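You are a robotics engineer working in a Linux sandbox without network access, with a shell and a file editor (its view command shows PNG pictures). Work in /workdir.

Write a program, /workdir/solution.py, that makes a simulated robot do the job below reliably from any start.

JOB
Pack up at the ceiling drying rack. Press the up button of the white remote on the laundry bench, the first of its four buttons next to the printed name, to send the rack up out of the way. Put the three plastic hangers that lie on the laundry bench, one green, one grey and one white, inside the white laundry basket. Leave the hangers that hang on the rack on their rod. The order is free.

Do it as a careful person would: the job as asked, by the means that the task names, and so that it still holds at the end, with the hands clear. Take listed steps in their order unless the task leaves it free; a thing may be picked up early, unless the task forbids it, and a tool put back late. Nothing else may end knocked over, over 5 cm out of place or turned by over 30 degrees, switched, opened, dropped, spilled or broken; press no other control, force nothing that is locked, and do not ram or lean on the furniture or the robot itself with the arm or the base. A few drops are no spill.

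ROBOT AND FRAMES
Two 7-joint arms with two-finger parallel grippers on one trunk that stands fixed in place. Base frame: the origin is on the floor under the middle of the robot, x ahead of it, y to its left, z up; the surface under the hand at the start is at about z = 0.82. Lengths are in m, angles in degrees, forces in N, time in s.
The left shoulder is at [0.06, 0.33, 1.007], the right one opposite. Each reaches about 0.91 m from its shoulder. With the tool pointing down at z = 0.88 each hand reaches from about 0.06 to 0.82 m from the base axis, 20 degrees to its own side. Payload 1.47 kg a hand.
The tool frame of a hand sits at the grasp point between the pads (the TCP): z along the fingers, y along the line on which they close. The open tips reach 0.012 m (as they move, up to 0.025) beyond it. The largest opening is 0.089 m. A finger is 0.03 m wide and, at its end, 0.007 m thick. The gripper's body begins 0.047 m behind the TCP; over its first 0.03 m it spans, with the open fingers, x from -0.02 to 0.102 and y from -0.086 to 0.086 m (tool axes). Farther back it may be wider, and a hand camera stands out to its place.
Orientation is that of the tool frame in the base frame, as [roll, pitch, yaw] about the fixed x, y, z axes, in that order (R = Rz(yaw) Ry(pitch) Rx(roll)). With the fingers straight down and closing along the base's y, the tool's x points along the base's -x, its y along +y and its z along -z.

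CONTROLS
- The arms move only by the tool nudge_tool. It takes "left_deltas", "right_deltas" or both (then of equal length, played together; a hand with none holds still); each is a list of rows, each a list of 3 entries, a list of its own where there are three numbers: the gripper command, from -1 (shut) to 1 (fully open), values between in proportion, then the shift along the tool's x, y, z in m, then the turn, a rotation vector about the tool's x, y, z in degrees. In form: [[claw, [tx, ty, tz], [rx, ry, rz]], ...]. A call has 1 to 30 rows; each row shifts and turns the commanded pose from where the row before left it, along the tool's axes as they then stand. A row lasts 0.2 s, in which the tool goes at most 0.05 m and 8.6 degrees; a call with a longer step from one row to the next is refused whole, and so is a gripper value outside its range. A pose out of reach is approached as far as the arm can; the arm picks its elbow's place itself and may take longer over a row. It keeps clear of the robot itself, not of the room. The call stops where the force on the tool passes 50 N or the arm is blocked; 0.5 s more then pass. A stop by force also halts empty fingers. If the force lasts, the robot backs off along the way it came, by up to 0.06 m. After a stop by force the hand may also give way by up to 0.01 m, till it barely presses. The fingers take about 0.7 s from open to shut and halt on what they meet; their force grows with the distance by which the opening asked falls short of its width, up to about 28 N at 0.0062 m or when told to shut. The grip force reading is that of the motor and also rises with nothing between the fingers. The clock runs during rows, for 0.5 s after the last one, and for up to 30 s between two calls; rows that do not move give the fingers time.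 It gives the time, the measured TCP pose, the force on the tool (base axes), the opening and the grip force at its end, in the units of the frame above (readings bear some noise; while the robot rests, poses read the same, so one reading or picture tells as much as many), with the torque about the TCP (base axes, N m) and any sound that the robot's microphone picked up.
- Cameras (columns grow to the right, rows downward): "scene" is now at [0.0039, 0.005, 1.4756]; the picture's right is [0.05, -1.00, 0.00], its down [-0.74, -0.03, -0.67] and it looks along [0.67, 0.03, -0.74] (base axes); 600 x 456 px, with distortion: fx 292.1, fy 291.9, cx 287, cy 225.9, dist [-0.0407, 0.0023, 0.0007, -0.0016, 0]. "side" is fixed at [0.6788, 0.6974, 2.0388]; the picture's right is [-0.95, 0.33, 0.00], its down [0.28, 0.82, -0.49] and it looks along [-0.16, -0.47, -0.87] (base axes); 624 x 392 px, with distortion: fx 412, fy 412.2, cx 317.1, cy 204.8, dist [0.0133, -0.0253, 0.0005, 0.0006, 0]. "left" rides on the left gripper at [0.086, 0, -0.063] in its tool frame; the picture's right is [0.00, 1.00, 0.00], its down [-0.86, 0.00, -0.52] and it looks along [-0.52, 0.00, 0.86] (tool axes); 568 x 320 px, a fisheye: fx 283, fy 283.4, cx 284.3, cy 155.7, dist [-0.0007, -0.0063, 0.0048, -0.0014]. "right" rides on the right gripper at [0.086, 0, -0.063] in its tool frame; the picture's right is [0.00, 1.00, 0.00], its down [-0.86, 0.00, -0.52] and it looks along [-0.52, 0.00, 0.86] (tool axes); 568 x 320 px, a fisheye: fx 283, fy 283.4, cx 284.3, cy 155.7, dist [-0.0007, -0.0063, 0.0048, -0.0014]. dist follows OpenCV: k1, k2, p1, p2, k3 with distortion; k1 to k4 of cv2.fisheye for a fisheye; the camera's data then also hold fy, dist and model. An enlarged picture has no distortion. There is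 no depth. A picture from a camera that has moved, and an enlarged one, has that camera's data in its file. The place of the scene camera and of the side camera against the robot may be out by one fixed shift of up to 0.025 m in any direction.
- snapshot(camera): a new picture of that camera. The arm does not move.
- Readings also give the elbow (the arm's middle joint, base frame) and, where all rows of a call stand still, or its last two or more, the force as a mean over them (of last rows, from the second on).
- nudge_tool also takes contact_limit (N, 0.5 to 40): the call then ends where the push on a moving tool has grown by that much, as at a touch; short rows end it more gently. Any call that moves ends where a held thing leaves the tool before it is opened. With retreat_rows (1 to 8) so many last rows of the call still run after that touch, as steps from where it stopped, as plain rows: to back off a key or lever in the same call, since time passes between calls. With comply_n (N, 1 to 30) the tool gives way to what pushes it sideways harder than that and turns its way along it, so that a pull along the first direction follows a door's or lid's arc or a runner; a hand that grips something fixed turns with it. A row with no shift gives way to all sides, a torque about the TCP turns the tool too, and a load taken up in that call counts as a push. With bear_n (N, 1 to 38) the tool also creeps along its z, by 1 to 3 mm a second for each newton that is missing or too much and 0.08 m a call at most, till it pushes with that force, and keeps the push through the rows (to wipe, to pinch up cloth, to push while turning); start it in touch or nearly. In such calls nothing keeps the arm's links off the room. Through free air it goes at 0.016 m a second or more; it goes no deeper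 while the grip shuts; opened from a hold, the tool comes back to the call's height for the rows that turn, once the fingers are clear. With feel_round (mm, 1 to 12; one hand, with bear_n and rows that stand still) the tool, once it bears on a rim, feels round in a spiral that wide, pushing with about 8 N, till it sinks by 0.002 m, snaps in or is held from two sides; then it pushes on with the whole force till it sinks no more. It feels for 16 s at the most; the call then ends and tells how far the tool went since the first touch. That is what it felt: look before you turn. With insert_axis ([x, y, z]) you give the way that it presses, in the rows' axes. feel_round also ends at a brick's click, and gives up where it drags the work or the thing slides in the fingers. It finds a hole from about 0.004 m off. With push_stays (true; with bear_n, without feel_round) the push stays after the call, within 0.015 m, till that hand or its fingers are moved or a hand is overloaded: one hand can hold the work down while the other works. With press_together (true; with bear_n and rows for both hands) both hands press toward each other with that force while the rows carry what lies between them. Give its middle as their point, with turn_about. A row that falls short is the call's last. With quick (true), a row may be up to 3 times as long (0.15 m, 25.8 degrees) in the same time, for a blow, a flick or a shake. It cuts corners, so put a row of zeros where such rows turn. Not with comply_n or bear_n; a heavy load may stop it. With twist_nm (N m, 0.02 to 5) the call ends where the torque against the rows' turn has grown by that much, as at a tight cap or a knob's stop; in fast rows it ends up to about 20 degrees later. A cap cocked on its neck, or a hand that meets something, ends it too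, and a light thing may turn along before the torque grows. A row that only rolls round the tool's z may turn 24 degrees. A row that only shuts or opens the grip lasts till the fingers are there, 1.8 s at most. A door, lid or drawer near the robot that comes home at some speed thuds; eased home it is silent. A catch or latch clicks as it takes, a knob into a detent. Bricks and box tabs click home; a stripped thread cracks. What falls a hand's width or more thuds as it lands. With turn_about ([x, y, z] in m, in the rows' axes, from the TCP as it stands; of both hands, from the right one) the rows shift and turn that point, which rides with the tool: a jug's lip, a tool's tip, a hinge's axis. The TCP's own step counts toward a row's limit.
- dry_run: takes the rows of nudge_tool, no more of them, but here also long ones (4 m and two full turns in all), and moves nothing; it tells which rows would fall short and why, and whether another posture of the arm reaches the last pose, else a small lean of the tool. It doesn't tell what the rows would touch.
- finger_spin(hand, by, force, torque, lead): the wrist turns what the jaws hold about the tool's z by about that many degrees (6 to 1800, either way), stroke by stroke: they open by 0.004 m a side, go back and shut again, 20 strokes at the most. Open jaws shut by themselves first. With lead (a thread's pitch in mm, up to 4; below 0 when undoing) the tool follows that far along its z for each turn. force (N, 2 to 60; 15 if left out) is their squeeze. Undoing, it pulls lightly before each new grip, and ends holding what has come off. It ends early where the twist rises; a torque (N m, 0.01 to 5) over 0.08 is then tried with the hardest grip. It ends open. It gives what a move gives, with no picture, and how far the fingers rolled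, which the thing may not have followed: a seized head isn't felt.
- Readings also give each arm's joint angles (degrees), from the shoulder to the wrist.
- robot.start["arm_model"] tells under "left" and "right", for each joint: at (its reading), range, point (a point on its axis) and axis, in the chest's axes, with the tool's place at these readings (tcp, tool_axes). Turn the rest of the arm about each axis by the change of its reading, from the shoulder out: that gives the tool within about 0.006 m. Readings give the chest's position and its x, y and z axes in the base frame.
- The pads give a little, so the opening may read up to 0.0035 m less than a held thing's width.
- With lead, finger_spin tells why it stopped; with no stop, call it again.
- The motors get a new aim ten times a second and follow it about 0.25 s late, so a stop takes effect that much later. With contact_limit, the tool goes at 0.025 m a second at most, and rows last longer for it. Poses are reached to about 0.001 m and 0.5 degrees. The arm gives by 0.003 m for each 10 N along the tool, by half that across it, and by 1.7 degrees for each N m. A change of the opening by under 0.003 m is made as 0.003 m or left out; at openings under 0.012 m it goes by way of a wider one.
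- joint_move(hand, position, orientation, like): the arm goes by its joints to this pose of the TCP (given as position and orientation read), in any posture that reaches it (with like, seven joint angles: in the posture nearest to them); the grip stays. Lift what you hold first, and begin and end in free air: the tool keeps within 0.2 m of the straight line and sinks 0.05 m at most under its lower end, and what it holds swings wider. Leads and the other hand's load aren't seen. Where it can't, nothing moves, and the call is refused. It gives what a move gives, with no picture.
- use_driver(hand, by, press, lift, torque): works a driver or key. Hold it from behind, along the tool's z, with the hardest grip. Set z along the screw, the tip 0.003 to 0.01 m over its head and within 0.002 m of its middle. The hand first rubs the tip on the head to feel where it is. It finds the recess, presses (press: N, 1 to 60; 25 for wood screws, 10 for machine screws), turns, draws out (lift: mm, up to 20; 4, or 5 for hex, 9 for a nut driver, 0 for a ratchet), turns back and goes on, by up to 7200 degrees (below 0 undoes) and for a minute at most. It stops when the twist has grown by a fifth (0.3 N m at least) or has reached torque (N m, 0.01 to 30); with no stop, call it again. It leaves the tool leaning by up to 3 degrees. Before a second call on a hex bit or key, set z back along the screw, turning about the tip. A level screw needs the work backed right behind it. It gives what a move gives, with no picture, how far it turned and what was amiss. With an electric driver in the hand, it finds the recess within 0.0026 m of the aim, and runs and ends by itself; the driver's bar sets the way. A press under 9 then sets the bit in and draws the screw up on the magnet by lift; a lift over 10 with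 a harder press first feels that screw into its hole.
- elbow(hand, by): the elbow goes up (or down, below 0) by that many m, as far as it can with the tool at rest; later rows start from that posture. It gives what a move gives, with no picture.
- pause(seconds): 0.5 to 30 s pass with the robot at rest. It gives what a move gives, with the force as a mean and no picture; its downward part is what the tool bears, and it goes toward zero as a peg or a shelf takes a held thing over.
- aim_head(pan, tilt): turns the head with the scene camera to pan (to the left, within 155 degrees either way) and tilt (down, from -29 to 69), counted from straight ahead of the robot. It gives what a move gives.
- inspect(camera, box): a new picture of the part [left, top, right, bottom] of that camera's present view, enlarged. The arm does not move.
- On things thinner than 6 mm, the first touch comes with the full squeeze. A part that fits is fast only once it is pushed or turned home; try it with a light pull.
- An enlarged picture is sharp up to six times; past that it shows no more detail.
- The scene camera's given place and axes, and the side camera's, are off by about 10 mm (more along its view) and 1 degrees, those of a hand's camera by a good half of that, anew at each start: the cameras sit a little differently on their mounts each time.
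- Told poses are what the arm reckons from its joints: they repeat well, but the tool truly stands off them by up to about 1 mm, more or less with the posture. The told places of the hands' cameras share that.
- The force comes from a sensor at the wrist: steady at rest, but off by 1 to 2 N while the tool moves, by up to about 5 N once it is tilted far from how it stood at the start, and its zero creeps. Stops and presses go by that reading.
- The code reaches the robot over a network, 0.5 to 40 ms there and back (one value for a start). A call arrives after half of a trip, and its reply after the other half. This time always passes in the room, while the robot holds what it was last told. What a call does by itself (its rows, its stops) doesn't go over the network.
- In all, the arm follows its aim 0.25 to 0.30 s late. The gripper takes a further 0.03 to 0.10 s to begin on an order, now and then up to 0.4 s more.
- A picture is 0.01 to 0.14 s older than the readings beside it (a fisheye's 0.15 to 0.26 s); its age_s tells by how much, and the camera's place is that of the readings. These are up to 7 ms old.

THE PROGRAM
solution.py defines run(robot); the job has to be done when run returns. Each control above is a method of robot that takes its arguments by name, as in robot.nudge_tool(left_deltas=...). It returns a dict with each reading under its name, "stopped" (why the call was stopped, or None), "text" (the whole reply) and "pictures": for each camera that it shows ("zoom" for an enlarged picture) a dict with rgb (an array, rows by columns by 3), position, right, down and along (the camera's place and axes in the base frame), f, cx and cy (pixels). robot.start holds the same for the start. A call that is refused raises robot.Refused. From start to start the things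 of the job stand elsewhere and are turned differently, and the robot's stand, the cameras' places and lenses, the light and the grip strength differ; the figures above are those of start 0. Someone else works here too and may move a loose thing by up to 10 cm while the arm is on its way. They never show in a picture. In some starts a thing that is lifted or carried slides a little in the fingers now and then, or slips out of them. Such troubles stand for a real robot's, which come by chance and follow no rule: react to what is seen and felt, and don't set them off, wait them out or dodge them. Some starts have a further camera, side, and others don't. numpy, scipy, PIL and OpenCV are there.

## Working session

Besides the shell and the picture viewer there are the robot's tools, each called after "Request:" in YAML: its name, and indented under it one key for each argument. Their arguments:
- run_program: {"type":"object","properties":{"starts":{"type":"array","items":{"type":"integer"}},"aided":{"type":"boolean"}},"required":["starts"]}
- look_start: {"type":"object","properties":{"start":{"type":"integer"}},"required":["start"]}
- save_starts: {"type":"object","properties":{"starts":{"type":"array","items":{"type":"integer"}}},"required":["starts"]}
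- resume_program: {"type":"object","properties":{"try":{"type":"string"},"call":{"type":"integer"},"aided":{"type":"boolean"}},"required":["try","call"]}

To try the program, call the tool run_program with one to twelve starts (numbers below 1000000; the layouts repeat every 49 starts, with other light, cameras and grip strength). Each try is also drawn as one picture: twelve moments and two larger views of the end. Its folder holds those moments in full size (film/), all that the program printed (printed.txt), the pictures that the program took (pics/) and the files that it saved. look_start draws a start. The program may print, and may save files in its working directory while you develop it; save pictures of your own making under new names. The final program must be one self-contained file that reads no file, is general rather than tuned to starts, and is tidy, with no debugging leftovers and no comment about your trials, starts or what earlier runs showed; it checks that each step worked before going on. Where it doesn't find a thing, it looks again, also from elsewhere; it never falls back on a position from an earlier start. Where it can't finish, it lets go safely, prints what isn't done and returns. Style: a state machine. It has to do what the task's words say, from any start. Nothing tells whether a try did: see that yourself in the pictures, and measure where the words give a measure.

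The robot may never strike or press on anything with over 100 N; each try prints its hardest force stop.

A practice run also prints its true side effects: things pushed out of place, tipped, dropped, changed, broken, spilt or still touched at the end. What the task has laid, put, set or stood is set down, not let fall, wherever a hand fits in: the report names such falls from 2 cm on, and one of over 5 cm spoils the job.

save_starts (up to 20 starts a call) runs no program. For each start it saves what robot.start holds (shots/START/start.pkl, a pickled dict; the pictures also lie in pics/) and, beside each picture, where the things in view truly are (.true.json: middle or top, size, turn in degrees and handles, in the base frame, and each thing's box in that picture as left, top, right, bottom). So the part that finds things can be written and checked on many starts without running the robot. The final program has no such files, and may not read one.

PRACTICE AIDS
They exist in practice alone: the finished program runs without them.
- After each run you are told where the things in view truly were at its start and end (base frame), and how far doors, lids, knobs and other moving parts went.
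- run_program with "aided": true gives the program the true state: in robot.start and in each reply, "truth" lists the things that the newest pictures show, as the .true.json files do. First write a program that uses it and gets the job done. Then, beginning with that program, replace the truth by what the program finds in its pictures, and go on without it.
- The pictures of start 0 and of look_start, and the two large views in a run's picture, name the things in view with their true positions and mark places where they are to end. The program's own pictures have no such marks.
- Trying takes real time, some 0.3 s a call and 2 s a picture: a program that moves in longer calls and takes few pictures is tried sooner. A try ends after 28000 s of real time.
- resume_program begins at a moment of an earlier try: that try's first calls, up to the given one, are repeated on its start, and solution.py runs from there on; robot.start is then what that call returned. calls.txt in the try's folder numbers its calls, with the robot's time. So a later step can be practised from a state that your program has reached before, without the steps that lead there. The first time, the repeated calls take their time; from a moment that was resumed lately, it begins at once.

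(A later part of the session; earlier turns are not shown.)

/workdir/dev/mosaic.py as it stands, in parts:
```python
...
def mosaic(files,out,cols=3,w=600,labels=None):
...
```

Request:
run_program:
  starts: [317667,438691,667325,95956,879300,615021,60785,948420,228905,471690,286080,265317]

```text
start 317667: the program ran to its end; ended at 210 s after 118 calls; force stops 0; side effects: none; picture: runs/027_start317667/film.png
truly, at the start (base frame, m): plastic hanger middle [0.492, -0.424, 0.823], turned -86.0 degrees; laundry basket middle [0.56, 0.016, 0.955], turned -174.0 degrees; plastic hanger middle [0.721, -0.398, 0.823], turned -86.0 degrees; plastic hanger middle [0.461, 0.436, 0.823], turned -86.0 degrees
truly, at the end (base frame, m): rack up button middle [0.674, 0.328, 0.836], slid to -0.0 (shut 0.0, open 0.002); plastic hanger middle [0.569, -0.001, 0.834], turned -175.0 degrees; laundry basket middle [0.56, 0.016, 0.955], turned -174.0 degrees; plastic hanger middle [0.567, 0.001, 0.84], turned -175.0 degrees; plastic hanger middle [0.554, 0.032, 0.827], turned 8.0 degrees; rack light button middle [0.599, 0.323, 0.836], slid to -0.0 (shut 0.0, open 0.002); rack down button middle [0.624, 0.325, 0.836], slid to -0.0 (shut 0.0, open 0.002); rack stop button middle [0.649, 0.326, 0.836], slid to -0.0 (shut 0.0, open 0.002); drying rack remote middle [0.641, 0.318, 0.827], turned -86.0 degrees
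truly, parts that move: rack up button slides from 0 (shut) to 2 (open) mm: -0 at the start, -0 to 1.5 on the way, -0 at the end; rack stop button slides from 0 (shut) to 2 (open) mm: -0 at the start, -0 to -0 on the way, -0 at the end; rack down button slides from 0 (shut) to 2 (open) mm: -0 at the start, -0 to -0 on the way, -0 at the end; rack light button slides from 0 (shut) to 2 (open) mm: -0 at the start, -0 to -0 on the way, -0 at the end; fan swing button slides from 0 (shut) to 2 (open) mm: -0 at the start, -0 to -0 on the way, -0 at the end; fan speed button slides from 0 (shut) to 2 (open) mm: -0 at the start, -0 to -0 on the way, -0 at the end; fan remote power button slides from 0 (shut) to 2 (open) mm: -0 at the start, -0 to -0 on the way, -0 at the end; peg jaw turns from 0 (shut) to 16 (open) degrees: -0 at the start, -0 to -0 on the way, -0 at the end
The rack is up and the hangers lie in the basket.

start 438691: the program ran to its end; ended at 208 s after 118 calls; force stops 0; side effects: none; picture: runs/027_start438691/film.png
truly, at the start (base frame, m): plastic hanger middle [0.432, -0.449, 0.823], turned -95.0 degrees; laundry basket middle [0.531, -0.026, 0.955], turned -5.0 degrees; plastic hanger middle [0.662, -0.459, 0.823], turned -95.0 degrees; plastic hanger middle [0.534, 0.405, 0.823], turned -95.0 degrees
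truly, at the end (base frame, m): rack up button middle [0.729, 0.266, 0.836], slid to -0.0 (shut 0.0, open 0.002); plastic hanger middle [0.533, -0.041, 0.834], turned 174.0 degrees; laundry basket middle [0.531, -0.026, 0.955], turned -5.0 degrees; plastic hanger middle [0.539, -0.04, 0.84], turned 176.0 degrees; plastic hanger middle [0.53, -0.013, 0.827], turned -4.0 degrees; rack light button middle [0.655, 0.273, 0.836], slid to -0.0 (shut 0.0, open 0.002); peg jaw middle [0.666, -0.632, 0.825], turned to -0.0 degrees (shut 0.0, open 16.0); clothes peg middle [0.659, -0.637, 0.825], turned -20.0 degrees
truly, parts that move: peg jaw turns from 0 (shut) to 16 (open) degrees: -0 at the start, -0 to -0 on the way, -0 at the end; rack up button slides from 0 (shut) to 2 (open) mm: -0 at the start, -0 to 1.5 on the way, -0 at the end; rack stop button slides from 0 (shut) to 2 (open) mm: -0 at the start, -0 to -0 on the way, -0 at the end; rack down button slides from 0 (shut) to 2 (open) mm: -0 at the start, -0 to -0 on the way, -0 at the end; rack light button slides from 0 (shut) to 2 (open) mm: -0 at the start, -0 to -0 on the way, -0 at the end; fan swing button slides from 0 (shut) to 2 (open) mm: -0 at the start, -0 to -0 on the way, -0 at the end; fan speed button slides from 0 (shut) to 2 (open) mm: -0 at the start, -0 to -0 on the way, -0 at the end; fan remote power button slides from 0 (shut) to 2 (open) mm: -0 at the start, -0 to -0 on the way, -0 at the end
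The rack is up and the hangers lie in the basket.

start 667325: the program ran to its end; ended at 212 s after 118 calls; force stops 0; side effects: none; picture: runs/027_start667325/film.png
truly, at the start (base frame, m): rack up button middle [0.73, 0.266, 0.836], slid to -0.0 (shut 0.0, open 0.002); plastic hanger middle [0.432, -0.449, 0.823], turned -95.0 degrees; laundry basket middle [0.531, -0.026, 0.955], turned -5.0 degrees; plastic hanger middle [0.662, -0.459, 0.823], turned -95.0 degrees; plastic hanger middle [0.535, 0.405, 0.823], turned -95.0 degrees
truly, at the end (base frame, m): rack up button middle [0.73, 0.266, 0.836], slid to -0.0 (shut 0.0, open 0.002); plastic hanger middle [0.537, -0.043, 0.834], turned 176.0 degrees; laundry basket middle [0.531, -0.026, 0.955], turned -5.0 degrees; plastic hanger middle [0.532, -0.043, 0.84], turned -180.0 degrees; plastic hanger middle [0.542, -0.01, 0.827], turned -2.0 degrees; rack light button middle [0.655, 0.272, 0.836], slid to -0.0 (shut 0.0, open 0.002); peg jaw middle [0.666, -0.632, 0.825], turned to -0.0 degrees (shut 0.0, open 16.0); clothes peg middle [0.659, -0.637, 0.825], turned -20.0 degrees; rack down button middle [0.68, 0.27, 0.836], slid to -0.0 (shut 0.0, open 0.002)
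truly, parts that move: rack up button slides from 0 (shut) to 2 (open) mm: -0 at the start, -0 to 1.5 on the way, -0 at the end; rack light button slides from 0 (shut) to 2 (open) mm: -0 at the start, -0 to -0 on the way, -0 at the end; peg jaw turns from 0 (shut) to 16 (open) degrees: -0 at the start, -0 to -0 on the way, -0 at the end; rack stop button slides from 0 (shut) to 2 (open) mm: -0 at the start, -0 to -0 on the way, -0 at the end; rack down button slides from 0 (shut) to 2 (open) mm: -0 at the start, -0 to -0 on the way, -0 at the end; fan swing button slides from 0 (shut) to 2 (open) mm: -0 at the start, -0 to -0 on the way, -0 at the end; fan speed button slides from 0 (shut) to 2 (open) mm: -0 at the start, -0 to -0 on the way, -0 at the end; fan remote power button slides from 0 (shut) to 2 (open) mm: -0 at the start, -0 to -0 on the way, -0 at the end
The rack is up and the hangers lie in the basket.

start 95956: the program ran to its end; ended at 206 s after 118 calls; force stops 0; side effects: none; picture: runs/027_start95956/film.png
truly, at the start (base frame, m): plastic hanger middle [0.477, -0.43, 0.823], turned -88.0 degrees; laundry basket middle [0.573, 0.011, 0.955], turned -173.0 degrees; plastic hanger middle [0.707, -0.411, 0.823], turned -88.0 degrees; plastic hanger middle [0.474, 0.431, 0.823], turned -88.0 degrees
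truly, at the end (base frame, m): rack up button middle [0.685, 0.317, 0.836], slid to -0.0 (shut 0.0, open 0.002); plastic hanger middle [0.578, -0.005, 0.834], turned -175.0 degrees; laundry basket middle [0.573, 0.011, 0.955], turned -173.0 degrees; plastic hanger middle [0.576, -0.005, 0.84], turned -175.0 degrees; plastic hanger middle [0.562, 0.025, 0.827], turned 10.0 degrees; rack light button middle [0.61, 0.314, 0.836], slid to -0.0 (shut 0.0, open 0.002); rack down button middle [0.635, 0.315, 0.836], slid to -0.0 (shut 0.0, open 0.002); rack stop button middle [0.66, 0.316, 0.836], slid to -0.0 (shut 0.0, open 0.002); drying rack remote middle [0.651, 0.307, 0.827], turned -88.0 degrees
truly, parts that move: rack up button slides from 0 (shut) to 2 (open) mm: -0 at the start, -0 to 1.5 on the way, -0 at the end; rack stop button slides from 0 (shut) to 2 (open) mm: -0 at the start, -0 to -0 on the way, -0 at the end; rack down button slides from 0 (shut) to 2 (open) mm: -0 at the start, -0 to -0 on the way, -0 at the end; rack light button slides from 0 (shut) to 2 (open) mm: -0 at the start, -0 to -0 on the way, -0 at the end; fan swing button slides from 0 (shut) to 2 (open) mm: -0 at the start, -0 to -0 on the way, -0 at the end; fan speed button slides from 0 (shut) to 2 (open) mm: -0 at the start, -0 to -0 on the way, -0 at the end; fan remote power button slides from 0 (shut) to 2 (open) mm: -0 at the start, -0 to -0 on the way, -0 at the end; peg jaw turns from 0 (shut) to 16 (open) degrees: -0 at the start, -0 to -0 on the way, -0 at the end
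The rack is up and the hangers lie in the basket.

start 879300: the program ran to its end; ended at 209 s after 118 calls; force stops 0; side effects: none; picture: runs/027_start879300/film.png
truly, at the start (base frame, m): rack up button middle [0.688, 0.327, 0.836], slid to -0.0 (shut 0.0, open 0.002); plastic hanger middle [0.488, -0.422, 0.823], turned -87.0 degrees; laundry basket middle [0.53, 0.011, 0.955], turned 3.0 degrees; plastic hanger middle [0.717, -0.4, 0.823], turned -87.0 degrees; plastic hanger middle [0.476, 0.439, 0.823], turned -87.0 degrees
truly, at the end (base frame, m): rack up button middle [0.687, 0.327, 0.836], slid to -0.0 (shut 0.0, open 0.002); plastic hanger middle [0.529, -0.012, 0.834], turned -180.0 degrees; laundry basket middle [0.53, 0.011, 0.955], turned 3.0 degrees; plastic hanger middle [0.529, -0.004, 0.84], turned -178.0 degrees; plastic hanger middle [0.534, 0.025, 0.827], turned -1.0 degrees; rack light button middle [0.612, 0.324, 0.836], slid to -0.0 (shut 0.0, open 0.002); rack down button middle [0.637, 0.325, 0.836], slid to -0.0 (shut 0.0, open 0.002); rack stop button middle [0.662, 0.326, 0.836], slid to -0.0 (shut 0.0, open 0.002); drying rack remote middle [0.654, 0.318, 0.827], turned -87.0 degrees
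truly, parts that move: rack up button slides from 0 (shut) to 2 (open) mm: -0 at the start, -0 to 1.5 on the way, -0 at the end; rack light button slides from 0 (shut) to 2 (open) mm: -0 at the start, -0 to -0 on the way, -0 at the end; rack down button slides from 0 (shut) to 2 (open) mm: -0 at the start, -0 to -0 on the way, -0 at the end; rack stop button slides from 0 (shut) to 2 (open) mm: -0 at the start, -0 to -0 on the way, -0 at the end; fan swing button slides from 0 (shut) to 2 (open) mm: -0 at the start, -0 to -0 on the way, -0 at the end; fan speed button slides from 0 (shut) to 2 (open) mm: -0 at the start, -0 to -0 on the way, -0 at the end; fan remote power button slides from 0 (shut) to 2 (open) mm: -0 at the start, -0 to -0 on the way, -0 at the end; peg jaw turns from 0 (shut) to 16 (open) degrees: -0 at the start, -0 to -0 on the way, -0 at the end
The rack is up and the hangers lie in the basket.

start 615021: the program ran to its end; ended at 212 s after 118 calls; force stops 0; side effects: none; picture: runs/027_start615021/film.png
truly, at the start (base frame, m): plastic hanger middle [0.49, -0.494, 0.823], turned -93.0 degrees; laundry basket middle [0.741, -0.074, 0.955], turned 177.0 degrees; plastic hanger middle [0.72, -0.496, 0.823], turned -93.0 degrees; plastic hanger middle [0.564, 0.363, 0.823], turned -93.0 degrees
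truly, at the end (base frame, m): rack up button middle [0.763, 0.231, 0.836], slid to -0.0 (shut 0.0, open 0.002); plastic hanger middle [0.728, -0.091, 0.833], turned -178.0 degrees; laundry basket middle [0.741, -0.073, 0.955], turned 177.0 degrees; plastic hanger middle [0.736, -0.083, 0.839], turned 177.0 degrees; plastic hanger middle [0.743, -0.084, 0.827], turned 179.0 degrees
truly, parts that move: rack up button slides from 0 (shut) to 2 (open) mm: -0 at the start, -0 to 1.5 on the way, -0 at the end; rack stop button slides from 0 (shut) to 2 (open) mm: -0 at the start, -0 to -0 on the way, -0 at the end; rack down button slides from 0 (shut) to 2 (open) mm: -0 at the start, -0 to -0 on the way, -0 at the end; rack light button slides from 0 (shut) to 2 (open) mm: -0 at the start, -0 to -0 on the way, -0 at the end; fan swing button slides from 0 (shut) to 2 (open) mm: -0 at the start, -0 to -0 on the way, -0 at the end; fan speed button slides from 0 (shut) to 2 (open) mm: -0 at the start, -0 to -0 on the way, -0 at the end; fan remote power button slides from 0 (shut) to 2 (open) mm: -0 at the start, -0 to -0 on the way, -0 at the end; peg jaw turns from 0 (shut) to 16 (open) degrees: -0 at the start, -0 to -0 on the way, -0 at the end
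The rack is up and the hangers lie in the basket.

start 60785: the program ran to its end; ended at 209 s after 118 calls; force stops 0; side effects: none; picture: runs/027_start60785/film.png
truly, at the start (base frame, m): plastic hanger middle [0.444, -0.435, 0.823], turned -89.0 degrees; laundry basket middle [0.498, -0.004, 0.955], turned 1.0 degrees; plastic hanger middle [0.674, -0.421, 0.823], turned -89.0 degrees; plastic hanger middle [0.457, 0.425, 0.823], turned -89.0 degrees
truly, at the end (base frame, m): rack up button middle [0.666, 0.307, 0.836], slid to -0.0 (shut 0.0, open 0.002); plastic hanger middle [0.501, -0.022, 0.834], turned 180.0 degrees; laundry basket middle [0.498, -0.004, 0.955], turned 1.0 degrees; plastic hanger middle [0.502, -0.018, 0.84], turned -177.0 degrees; plastic hanger middle [0.493, 0.012, 0.827], turned 3.0 degrees; rack light button middle [0.591, 0.306, 0.836], slid to -0.0 (shut 0.0, open 0.002); rack down button middle [0.616, 0.306, 0.836], slid to -0.0 (shut 0.0, open 0.002); rack stop button middle [0.641, 0.307, 0.836], slid to -0.0 (shut 0.0, open 0.002); drying rack remote middle [0.632, 0.299, 0.827], turned -89.0 degrees; peg jaw middle [0.695, -0.593, 0.825], turned to -0.0 degrees (shut 0.0, open 16.0); clothes peg middle [0.689, -0.599, 0.825], turned -14.0 degrees
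truly, parts that move: peg jaw turns from 0 (shut) to 16 (open) degrees: -0 at the start, -0 to -0 on the way, -0 at the end; rack up button slides from 0 (shut) to 2 (open) mm: -0 at the start, -0 to 1.5 on the way, -0 at the end; rack stop button slides from 0 (shut) to 2 (open) mm: -0 at the start, -0 to -0 on the way, -0 at the end; rack down button slides from 0 (shut) to 2 (open) mm: -0 at the start, -0 to -0 on the way, -0 at the end; rack light button slides from 0 (shut) to 2 (open) mm: -0 at the start, -0 to -0 on the way, -0 at the end; fan swing button slides from 0 (shut) to 2 (open) mm: -0 at the start, -0 to -0 on the way, -0 at the end; fan speed button slides from 0 (shut) to 2 (open) mm: -0 at the start, -0 to -0 on the way, -0 at the end; fan remote power button slides from 0 (shut) to 2 (open) mm: -0 at the start, -0 to -0 on the way, -0 at the end
The rack is up and the hangers lie in the basket.

start 948420: the program ran to its end; ended at 208 s after 118 calls; force stops 0; side effects: none; picture: runs/027_start948420/film.png
truly, at the start (base frame, m): rack up button middle [0.666, 0.308, 0.836], slid to -0.0 (shut 0.0, open 0.002); plastic hanger middle [0.444, -0.435, 0.823], turned -89.0 degrees; laundry basket middle [0.498, -0.004, 0.955], turned 1.0 degrees; plastic hanger middle [0.674, -0.42, 0.823], turned -89.0 degrees; plastic hanger middle [0.457, 0.425, 0.823], turned -89.0 degrees
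truly, at the end (base frame, m): rack up button middle [0.665, 0.308, 0.836], slid to -0.0 (shut 0.0, open 0.002); plastic hanger middle [0.491, -0.017, 0.84], turned 180.0 degrees; laundry basket middle [0.498, -0.004, 0.955], turned 1.0 degrees; plastic hanger middle [0.493, -0.015, 0.834], turned -178.0 degrees; plastic hanger middle [0.496, 0.011, 0.827], turned -3.0 degrees; rack light button middle [0.59, 0.306, 0.836], slid to -0.0 (shut 0.0, open 0.002); rack down button middle [0.615, 0.307, 0.836], slid to -0.0 (shut 0.0, open 0.002); rack stop button middle [0.64, 0.307, 0.836], slid to -0.0 (shut 0.0, open 0.002); drying rack remote middle [0.631, 0.299, 0.827], turned -89.0 degrees; peg jaw middle [0.695, -0.593, 0.825], turned to -0.0 degrees (shut 0.0, open 16.0); clothes peg middle [0.689, -0.598, 0.825], turned -14.0 degrees
truly, parts that move: rack up button slides from 0 (shut) to 2 (open) mm: -0 at the start, -0 to 1.5 on the way, -0 at the end; rack light button slides from 0 (shut) to 2 (open) mm: -0 at the start, -0 to -0 on the way, -0 at the end; rack stop button slides from 0 (shut) to 2 (open) mm: -0 at the start, -0 to -0 on the way, -0 at the end; peg jaw turns from 0 (shut) to 16 (open) degrees: -0 at the start, -0 to -0 on the way, -0 at the end; rack down button slides from 0 (shut) to 2 (open) mm: -0 at the start, -0 to -0 on the way, -0 at the end; fan swing button slides from 0 (shut) to 2 (open) mm: -0 at the start, -0 to -0 on the way, -0 at the end; fan speed button slides from 0 (shut) to 2 (open) mm: -0 at the start, -0 to -0 on the way, -0 at the end; fan remote power button slides from 0 (shut) to 2 (open) mm: -0 at the start, -0 to -0 on the way, -0 at the end
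The rack is up and the hangers lie in the basket.

start 228905: the program ran to its end; ended at 245 s after 141 calls; force stops 0; side effects: none; picture: runs/027_start228905/film.png
truly, at the start (base frame, m): plastic hanger middle [0.518, -0.37, 0.823], turned -87.0 degrees; laundry basket middle [0.558, 0.063, 0.955], turned 3.0 degrees; plastic hanger middle [0.748, -0.348, 0.823], turned -87.0 degrees; plastic hanger middle [0.503, 0.49, 0.823], turned -87.0 degrees
truly, at the end (base frame, m): rack up button middle [0.713, 0.379, 0.836], slid to -0.0 (shut 0.0, open 0.002); plastic hanger middle [0.568, 0.045, 0.833], turned -178.0 degrees; laundry basket middle [0.558, 0.063, 0.955], turned 3.0 degrees; plastic hanger middle [0.581, -0.036, 0.924], turned -166.0 degrees; plastic hanger middle [0.558, 0.075, 0.827], turned 0.0 degrees; rack light button middle [0.638, 0.375, 0.836], slid to -0.0 (shut 0.0, open 0.002); rack down button middle [0.663, 0.377, 0.836], slid to -0.0 (shut 0.0, open 0.002); rack stop button middle [0.688, 0.378, 0.836], slid to -0.0 (shut 0.0, open 0.002); drying rack remote middle [0.68, 0.37, 0.827], turned -87.0 degrees
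truly, parts that move: rack up button slides from 0 (shut) to 2 (open) mm: -0 at the start, -0 to 1.5 on the way, -0 at the end; rack stop button slides from 0 (shut) to 2 (open) mm: -0 at the start, -0 to -0 on the way, -0 at the end; rack down button slides from 0 (shut) to 2 (open) mm: -0 at the start, -0 to -0 on the way, -0 at the end; rack light button slides from 0 (shut) to 2 (open) mm: -0 at the start, -0 to -0 on the way, -0 at the end; fan swing button slides from 0 (shut) to 2 (open) mm: -0 at the start, -0 to -0 on the way, -0 at the end; fan speed button slides from 0 (shut) to 2 (open) mm: -0 at the start, -0 to -0 on the way, -0 at the end; fan remote power button slides from 0 (shut) to 2 (open) mm: -0 at the start, -0 to -0 on the way, -0 at the end; peg jaw turns from 0 (shut) to 16 (open) degrees: -0 at the start, -0 to -0 on the way, -0 at the end
Not done: only 2 of 3 hangers were seen to lie in the basket.

start 471690: the program ran to its end; ended at 215 s after 118 calls; force stops 0; side effects: none; picture: runs/027_start471690/film.png
truly, at the start (base frame, m): plastic hanger middle [0.45, -0.453, 0.823], turned -88.0 degrees; laundry basket middle [0.501, -0.022, 0.955], turned 2.0 degrees; plastic hanger middle [0.68, -0.437, 0.823], turned -88.0 degrees; plastic hanger middle [0.457, 0.407, 0.823], turned -88.0 degrees
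truly, at the end (base frame, m): rack up button middle [0.667, 0.291, 0.836], slid to -0.0 (shut 0.0, open 0.002); plastic hanger middle [0.492, -0.033, 0.834], turned -175.0 degrees; laundry basket middle [0.501, -0.022, 0.955], turned 2.0 degrees; plastic hanger middle [0.505, -0.033, 0.84], turned -177.0 degrees; plastic hanger middle [0.506, -0.007, 0.827], turned -4.0 degrees; rack light button middle [0.592, 0.289, 0.836], slid to -0.0 (shut 0.0, open 0.002); rack down button middle [0.617, 0.29, 0.836], slid to -0.0 (shut 0.0, open 0.002); rack stop button middle [0.642, 0.29, 0.836], slid to -0.0 (shut 0.0, open 0.002); drying rack remote middle [0.633, 0.282, 0.827], turned -88.0 degrees; peg jaw middle [0.703, -0.609, 0.825], turned to -0.0 degrees (shut 0.0, open 16.0)
truly, parts that move: peg jaw turns from 0 (shut) to 16 (open) degrees: -0 at the start, -0 to -0 on the way, -0 at the end; rack up button slides from 0 (shut) to 2 (open) mm: -0 at the start, -0 to 1.5 on the way, -0 at the end; rack stop button slides from 0 (shut) to 2 (open) mm: -0 at the start, -0 to -0 on the way, -0 at the end; rack down button slides from 0 (shut) to 2 (open) mm: -0 at the start, -0 to -0 on the way, -0 at the end; rack light button slides from 0 (shut) to 2 (open) mm: -0 at the start, -0 to -0 on the way, -0 at the end; fan swing button slides from 0 (shut) to 2 (open) mm: -0 at the start, -0 to -0 on the way, -0 at the end; fan speed button slides from 0 (shut) to 2 (open) mm: -0 at the start, -0 to -0 on the way, -0 at the end; fan remote power button slides from 0 (shut) to 2 (open) mm: -0 at the start, -0 to -0 on the way, -0 at the end
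The rack is up and the hangers lie in the basket.

start 286080: the program ran to its end; ended at 212 s after 118 calls; force stops 0; side effects: none; picture: runs/027_start286080/film.png
truly, at the start (base frame, m): plastic hanger middle [0.475, -0.424, 0.823], turned -89.0 degrees; laundry basket middle [0.632, 0.028, 0.955], turned 179.0 degrees; plastic hanger middle [0.705, -0.41, 0.823], turned -89.0 degrees; plastic hanger middle [0.49, 0.437, 0.823], turned -89.0 degrees
truly, at the end (base frame, m): rack up button middle [0.698, 0.318, 0.836], slid to -0.0 (shut 0.0, open 0.002); plastic hanger middle [0.635, 0.011, 0.834], turned 178.0 degrees; laundry basket middle [0.632, 0.028, 0.955], turned 179.0 degrees; plastic hanger middle [0.637, 0.009, 0.84], turned 177.0 degrees; plastic hanger middle [0.641, 0.04, 0.827], turned -1.0 degrees; rack light button middle [0.623, 0.317, 0.836], slid to -0.0 (shut 0.0, open 0.002); rack down button middle [0.648, 0.317, 0.836], slid to -0.0 (shut 0.0, open 0.002); rack stop button middle [0.673, 0.318, 0.836], slid to -0.0 (shut 0.0, open 0.002); drying rack remote middle [0.664, 0.309, 0.827], turned -89.0 degrees
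truly, parts that move: rack up button slides from 0 (shut) to 2 (open) mm: -0 at the start, -0 to 1.5 on the way, -0 at the end; rack stop button slides from 0 (shut) to 2 (open) mm: -0 at the start, -0 to -0 on the way, -0 at the end; rack down button slides from 0 (shut) to 2 (open) mm: -0 at the start, -0 to -0 on the way, -0 at the end; rack light button slides from 0 (shut) to 2 (open) mm: -0 at the start, -0 to -0 on the way, -0 at the end; fan swing button slides from 0 (shut) to 2 (open) mm: -0 at the start, -0 to -0 on the way, -0 at the end; fan speed button slides from 0 (shut) to 2 (open) mm: -0 at the start, -0 to -0 on the way, -0 at the end; fan remote power button slides from 0 (shut) to 2 (open) mm: -0 at the start, -0 to -0 on the way, -0 at the end; peg jaw turns from 0 (shut) to 16 (open) degrees: -0 at the start, -0 to -0 on the way, -0 at the end
The rack is up and the hangers lie in the basket.

start 265317: the program ran to its end; ended at 207 s after 118 calls; force stops 0; side effects: none; picture: runs/027_start265317/film.png
truly, at the start (base frame, m): plastic hanger middle [0.436, -0.419, 0.823], turned -91.0 degrees; laundry basket middle [0.503, 0.01, 0.955], turned -1.0 degrees; plastic hanger middle [0.666, -0.411, 0.823], turned -91.0 degrees; plastic hanger middle [0.474, 0.441, 0.823], turned -91.0 degrees
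truly, at the end (base frame, m): rack up button middle [0.68, 0.317, 0.836], slid to -0.0 (shut 0.0, open 0.002); plastic hanger middle [0.489, -0.002, 0.834], turned 175.0 degrees; laundry basket middle [0.503, 0.01, 0.955], turned -1.0 degrees; plastic hanger middle [0.491, -0.004, 0.84], turned 178.0 degrees; plastic hanger middle [0.502, 0.026, 0.827], turned -7.0 degrees; rack light button middle [0.605, 0.318, 0.836], slid to -0.0 (shut 0.0, open 0.002); rack down button middle [0.63, 0.317, 0.836], slid to -0.0 (shut 0.0, open 0.002); rack stop button middle [0.655, 0.317, 0.836], slid to -0.0 (shut 0.0, open 0.002); drying rack remote middle [0.645, 0.309, 0.827], turned -91.0 degrees; peg jaw middle [0.683, -0.584, 0.825], turned to -0.0 degrees (shut 0.0, open 16.0); clothes peg middle [0.676, -0.589, 0.825], turned -16.0 degrees
truly, parts that move: rack light button slides from 0 (shut) to 2 (open) mm: -0 at the start, -0 to -0 on the way, -0 at the end; rack stop button slides from 0 (shut) to 2 (open) mm: -0 at the start, -0 to -0 on the way, -0 at the end; peg jaw turns from 0 (shut) to 16 (open) degrees: -0 at the start, -0 to -0 on the way, -0 at the end; rack up button slides from 0 (shut) to 2 (open) mm: -0 at the start, -0 to 1.5 on the way, -0 at the end; rack down button slides from 0 (shut) to 2 (open) mm: -0 at the start, -0 to -0 on the way, -0 at the end; fan swing button slides from 0 (shut) to 2 (open) mm: -0 at the start, -0 to -0 on the way, -0 at the end; fan speed button slides from 0 (shut) to 2 (open) mm: -0 at the start, -0 to -0 on the way, -0 at the end; fan remote power button slides from 0 (shut) to 2 (open) mm: -0 at the start, -0 to -0 on the way, -0 at the end
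The rack is up and the hangers lie in the basket.
```

View /workdir/runs/027_start228905/film.png

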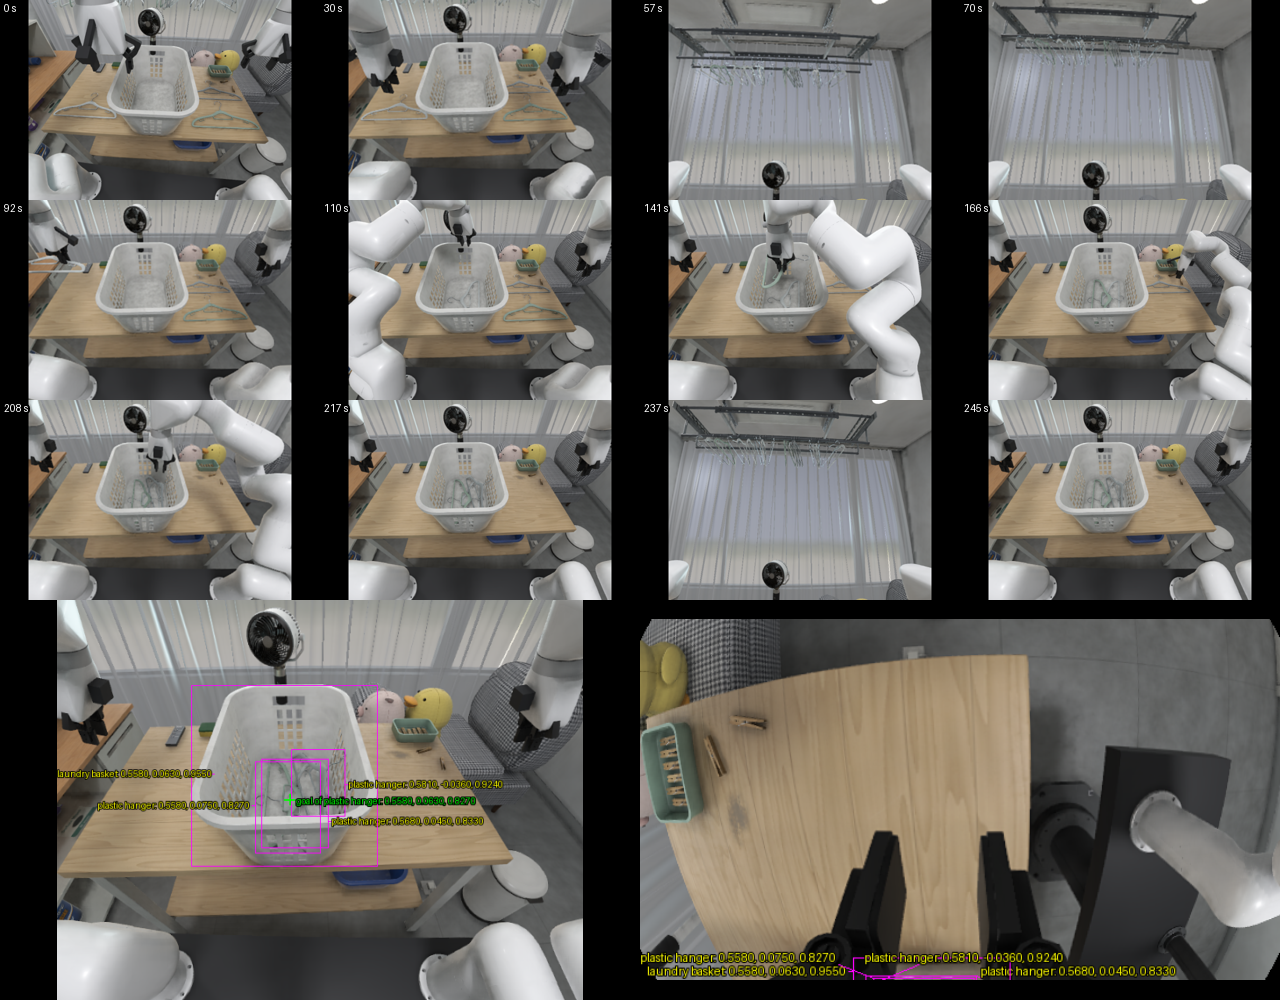

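```bash
cd /workdir && cut -c1-260 runs/027_start228905/calls.txt | sed -n 84,145p; ls runs/027_start228905 runs/027_start228905/pics | tr '\n' ' '; echo; cat dev/build.py; cat dev/dbg.py; cat dev/mosaic.py; cat dev/runlib.py
```

```text
84 158.2 s snapshot
85 158.2 s snapshot
86 159.0 s snapshot
87 166.1 s nudge_tool
88 166.1 s snapshot
89 166.2 s snapshot
90 168.4 s nudge_tool
91 171.0 s nudge_tool
92 172.0 s nudge_tool
93 173.3 s nudge_tool
94 173.4 s snapshot
95 175.7 s nudge_tool
96 178.5 s nudge_tool
97 178.5 s snapshot
98 178.6 s snapshot
99 184.2 s nudge_tool
100 184.3 s snapshot
101 184.3 s snapshot
102 185.6 s nudge_tool
103 190.2 s nudge_tool
104 190.2 s snapshot
105 190.3 s snapshot
106 192.0 s nudge_tool
107 197.4 s nudge_tool
108 197.4 s snapshot
109 197.5 s snapshot
110 199.4 s nudge_tool
111 205.4 s nudge_tool
112 206.8 s nudge_tool
113 208.2 s nudge_tool
114 209.4 s nudge_tool
115 209.4 s snapshot
116 209.5 s snapshot
117 210.2 s snapshot
118 215.4 s nudge_tool
119 215.4 s snapshot
120 215.5 s snapshot
121 216.0 s snapshot
122 216.6 s snapshot
123 219.0 s nudge_tool
124 221.0 s nudge_tool
125 221.0 s snapshot
126 221.1 s snapshot
127 221.6 s snapshot
128 222.2 s snapshot
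129 225.7 s nudge_tool
130 228.7 s nudge_tool
131 228.8 s snapshot
132 228.8 s snapshot
133 229.4 s snapshot
134 229.9 s snapshot
135 232.9 s nudge_tool
136 235.3 s nudge_tool
137 237.0 s aim_head
138 237.0 s snapshot
139 243.6 s pause
140 243.6 s snapshot
141 245.3 s aim_head
runs/027_start228905: calls.txt film film.png pics printed.txt solution.py  runs/027_start228905/pics: 000_left.json 000_left.png 000_right.json 000_right.png 000_scene.json 000_scene.png 000_side.json 000_side.png 004_left.json 004_left.png 005_right.json 005_right.png 012_scene.json 012_scene.png 016_scene.json 016_scene.png 017_left.json 017_left.png 021_left.json 021_left.png 023_left.json 023_left.png 031_scene.json 031_scene.png 034_scene.json 034_scene.png 037_scene.json 037_scene.png 040_scene.json 040_scene.png 042_scene.json 042_scene.png 043_left.json 043_left.png 046_scene.json 046_scene.png 047_left.json 047_left.png 053_left.json 053_left.png 057_scene.json 057_scene.png 058_left.json 058_left.png 060_scene.json 060_scene.png 061_left.json 061_left.png 068_scene.json 068_scene.png 069_left.json 069_left.png 071_scene.json 071_scene.png 072_left.json 072_left.png 073_right.json 073_right.png 076_scene.json 076_scene.png 077_right.json 077_right.png 083_right.json 083_right.png 086_scene.json 086_scene.png 087_right.json 087_right.png 089_scene.json 089_scene.png 090_right.json 090_right.png 097_scene.json 097_scene.png 098_right.json 098_right.png 100_scene.json 100_scene.png 101_left.json 101_left.png 102_right.json 102_right.png 104_scene.json 104_scene.png 105_right.json 105_right.png 110_right.json 110_right.png 114_scene.json 114_scene.png 115_right.json 115_right.png 117_scene.json 117_scene.png 118_right.json 118_right.png 121_scene.json 121_scene.png 122_right.json 122_right.png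 125_scene.json 125_scene.png 126_right.json 126_right.png 133_scene.json 133_scene.png 134_right.json 134_right.png 135_scene.json 135_scene.png 137_scene.json 137_scene.png 138_left.json 138_left.png 139_right.json 139_right.png 140_scene.json 140_scene.png 143_scene.json 143_scene.png 144_left.json 144_left.png 145_right.json 145_right.png 146_scene.json 146_scene.png 149_scene.json 149_scene.png 150_left.json 150_left.png 151_right.json 151_right.png 152_scene.json 152_scene.png 156_scene.json 156_scene.png 158_scene.json 158_scene.png 
import sys
PARTS=['p1_head','p2_vision','p3_plan','p4_body','p5_job']
def text(parts): return '\n'.join(open('/workdir/dev/'+p+'.py').read() for p in parts)
def module(parts=PARTS+['dbg']):
    import types
    m=types.ModuleType('sol'); exec(compile(text(parts),'sol','exec'),m.__dict__); return m
if __name__=='__main__':
    if 'final' in sys.argv: t=''.join(l for l in text(PARTS).splitlines(True) if '#DBG' not in l)
    else: t=text(PARTS+['dbg'])
    if 'drops' in sys.argv: t=t.replace('DROPS = 0','DROPS = '+sys.argv[-1])
    compile(t,'s','exec'); open('/workdir/solution.py','w').write(t); print(len(t.splitlines()),'lines')

import pickle as _pickle, atexit
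DROPS = 0
np.set_printoptions(precision=3, suppress=True, linewidth=220)
_out = open('dbg.txt', 'w') if __name__ != 'sol' else None
_print = print
def print(*a):
    if _out: _print(*a, file=_out, flush=True)
    if not str(a[0]).startswith(('  ', '==')): _print(*a)
class _T:
    def __init__(s): s.log = []; s.scores = []; s.things = []; s.remote_t = None; s.basket_t = None
    def wrap(s, robot):
        class W:
            start = robot.start; Refused = robot.Refused
            def __getattr__(w, name):
                def f(**kw):
                    if DROPS and name == 'nudge_tool':
                        r = s.maybe_drop(robot, kw)
                        if r: return r
                    r = getattr(robot, name)(**kw); s.note(name, kw, r); return r
                return f
        s.note('start', {}, robot.start); return W()
    def maybe_drop(s, robot, kw):
        if not hasattr(s, 'rng'):
            s.rng = np.random.default_rng(DROPS + int(robot.start['pictures']['scene']['rgb'].sum()) % 100000)
            s.count = 0; s.drops = set(s.rng.choice(np.arange(4), 2, replace=False).tolist())
        key = [k for k in kw if k.endswith('deltas')][0]; rows = kw[key]; hand = key.split('_')[0]
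        last = [e[2] for e in s.log if 'left_position' in e[2]][-1]
        if rows[0][0] > -0.99 or last[hand + '_finger_gap'] < 0.003 or s.state not in ('CARRY',) or 'contact_limit' in kw: return None
        s.count += 1
        if s.count - 1 not in s.drops: return None
        k = int(s.rng.integers(int(0.3 * len(rows)), int(0.8 * len(rows)) + 1))
        robot.nudge_tool(**{key: rows[:k]})
        robot.nudge_tool(**{key: [[-0.3, [0, 0, 0], [0, 0, 0]]] * 4})
        r = dict(robot.nudge_tool(**{key: [[-1, [0, 0, 0], [0, 0, 0]]] * 3})); r['stopped'] = 'test drop'
        print('   TEST DROP', s.state, k, len(rows), r[hand + '_position'], r[hand + '_finger_gap']); s.note('nudge_tool', kw, r)
        return r
    def note(s, name, kw, r):
        s.log.append((name, kw, {k: v for k, v in r.items() if k != 'pictures'}, getattr(s, 'state', '')))
        s.things = r.get('truth') or []
        for l in r.get('text', '').split('\n'):
            if 'heard' in l: print('   [%d %.1f] %s' % (len(s.log) - 1, r.get('time', -1), l))
        for t in s.things:
            for n, a in (('laundry basket', 'basket_t'), ('rack up button', 'remote_t')):
                if t['name'] == n:
                    o = getattr(s, a)
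                    if o and np.abs(np.subtract(o['centre'], t['centre'])[:2]).max() > 0.0015: print('   [%d] SHIFT' % (len(s.log) - 1), n, o['centre'], t['centre'], o.get('yaw'), t.get('yaw'))
                    setattr(s, a, t)
    def hs(s): return [t for t in s.things if t['name'] == 'plastic hanger' and t['centre'][2] < 1.3]
    def basket(s, p):
        t = s.basket_t
        return '' if t is None else 'err %s %.1f' % ((p[:2] - t['centre'][:2]) * 1000, wrap(p[3] - t['yaw'] * DEG, math.pi) / DEG)
    def remote(s, p):
        t = s.remote_t
        return '' if t is None else 'err %s' % ((to_room(p, np.array([[*REMOTE_BUTTONS[0], 0]]))[0, :2] - t['centre'][:2]) * 1000)
    def hanger(s, p):
        if not s.hs(): return ''
        t = min(s.hs(), key=lambda t: np.linalg.norm(p[:3] - t['centre']))
        return 'err %s %.1f' % (np.round((p[:3] - t['centre']) * 1000), wrap(p[3] - t['yaw'] * DEG) / DEG)
    def held(s, p):
        if not s.hs(): return ''
        t = min(s.hs(), key=lambda t: np.linalg.norm(p[:3] - t['centre']))
        return 'true %s yaw %.0f tilt %s span %.3f' % (to_local(p, np.array(t['centre'])), wrap(t['yaw'] * DEG - p[3]) / DEG, t['tilt'], t['foot_top_z'][1] - t['foot_top_z'][0])
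    def pop(s): o = s.scores; s.scores = []; return o
    def all(s): return [(t['centre'], t['yaw'], t['tilt'], t['foot_top_z']) for t in s.hs()]
    def guard(s, job):
        try: job.run()
        finally: s.save()
    def save(s): _pickle.dump(s.log, open('log.pkl', 'wb'))
T = _T()
import sys,cv2,numpy as np
def mosaic(files,out,cols=3,w=600,labels=None):
    ims=[]
    for i,f in enumerate(files):
        im=cv2.imread(f) if isinstance(f,str) else f
        im=cv2.resize(im,(w,int(im.shape[0]*w/im.shape[1])),interpolation=cv2.INTER_AREA if w<im.shape[1] else cv2.INTER_CUBIC)
        if labels: cv2.putText(im,str(labels[i]),(5,22),0,0.7,(0,0,255),2)
        ims.append(im)
    h=max(i.shape[0] for i in ims)
    ims=[np.pad(i,((0,h-i.shape[0]),(0,0),(0,0))) for i in ims]
    while len(ims)%cols: ims.append(np.zeros_like(ims[0]))
    cv2.imwrite(out,np.vstack([np.hstack(ims[i:i+cols]) for i in range(0,len(ims),cols)]))
import glob,pickle,re,os
import numpy as np
from cam import load
def shots(run):
    """[(file, camera, readings, truth, state)]"""
    run=run if '/' in run else '/workdir/runs/'+run
    log=pickle.load(open(run+'/log.pkl','rb')); fs=[f for f in sorted(glob.glob(run+'/pics/*.png')) if not os.path.basename(f).startswith('000')]
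    out=[]; last=None; k=0
    for e in log:
        n,kw,r=e[:3]
        if 'left_position' in r: last=r
        if n in('snapshot','inspect'):
            out.append(dict(f=fs[k],cam=kw['camera'],r=last,truth=r.get('truth') or [],state=e[3] if len(e)>3 else '',run=run)); k+=1
    return out
def shifts(run):
    run=run if '/' in run else '/workdir/runs/'+run
    t=open(run+'/dbg.txt' if os.path.exists(run+'/dbg.txt') else run+'/printed.txt').read(); d={}
    for h in('left','right'):
        d[h]=np.r_[np.array(re.search(r'calib %s \[(.*?)\]'%h,t).group(1).split(),float)/1000,0,0,0]
    x=np.array(re.search(r'scene \[(.*?)\]',t).group(1).replace(',',' ').split(),float)
    d['scene']=x if len(x)==6 else np.r_[x[:3],0,0,0]
    return d
def view(m,s):
    b=m.Body.__new__(m.Body); b.readings=s['r']; b.corrections=shifts(s['run'])
    return b.corrected(s['cam'],m.View(load(s['f']))), b
```

```bash
cd /workdir/dev && python -c "
from mosaic import mosaic
d='/workdir/runs/027_start228905/pics/'
n=['105_right','110_right','115_right','118_right','122_right','126_right','134_right','121_scene','125_scene','135_scene']
mosaic([d+x+'.png' for x in n],'m3.png',cols=2,w=760,labels=n)"; cat p5_job.py | grep -n DBG
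```

```text
72:            T.state = state.name  #DBG
73:            print("== %.1f" % self.body.readings["time"], state.name, self.hand)  #DBG
124:        print("   basket", "MOVED" * bool(moved), (pose - self.basket)[:4], "score %.2f stays %.2f" % (score, stays), T.basket(pose))  #DBG
132:        print("   held", held, "%.2f" % score, self.body.gap(self.hand), T.held(self.body.pose(self.hand)))  #DBG
172:        print("   basket", basket[:4], "%.2f" % score, T.basket(basket))  #DBG
185:            print("   scene", correction.round(5).tolist(), "%.2f" % score)  #DBG
195:            print("   remote", remote[:4], "%.2f" % score, T.remote(remote))  #DBG
205:            print("   remote", seen[:4], "%.2f" % score, T.remote(seen))  #DBG
221:            print("   pressed", body.pose(hand)[2], clicked)  #DBG
236:            print("   rod %.1f %.1f" % (before / DEG, elevation / DEG))  #DBG
261:            print("   hangers", T.pop(), [(pose[:4], T.hanger(pose)) for pose in found])  #DBG
281:        print("   site", self.plan.site.pose[:2], self.plan.turn, T.pop(), [(pose, T.hanger(pose)) for pose in found])  #DBG
295:        print("   touch %.4f" % touch)  #DBG
299:            print("   gap", body.gap(hand), T.held(body.pose(hand)))  #DBG
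331:            print("   room %.3f" % Planner(self.hand, self.basket, GRASP_GAP, self.held).worst(path[:-1]), path[-1, 4:] / DEG)  #DBG
342:        print("   room %.3f" % Planner(self.hand, self.basket, GRASP_GAP, self.held).worst(path[:-1]), path[-1, 4:] / DEG)  #DBG
345:            print("   low", body.gap(hand), T.held(body.pose(hand)))  #DBG
348:        print("   down %.4f" % (body.pose(hand)[2] - path[-1, 2]), body.gap(hand), T.held(body.pose(hand)))  #DBG
361:        print("   LOST", pose, T.all())  #DBG
377:            print("   inside", T.pop(), [(pose[:4], T.hanger(pose)) for pose in found], T.all())  #DBG
405:    robot = T.wrap(robot)  #DBG
406:    T.guard(Job(robot)); return  #DBG
```

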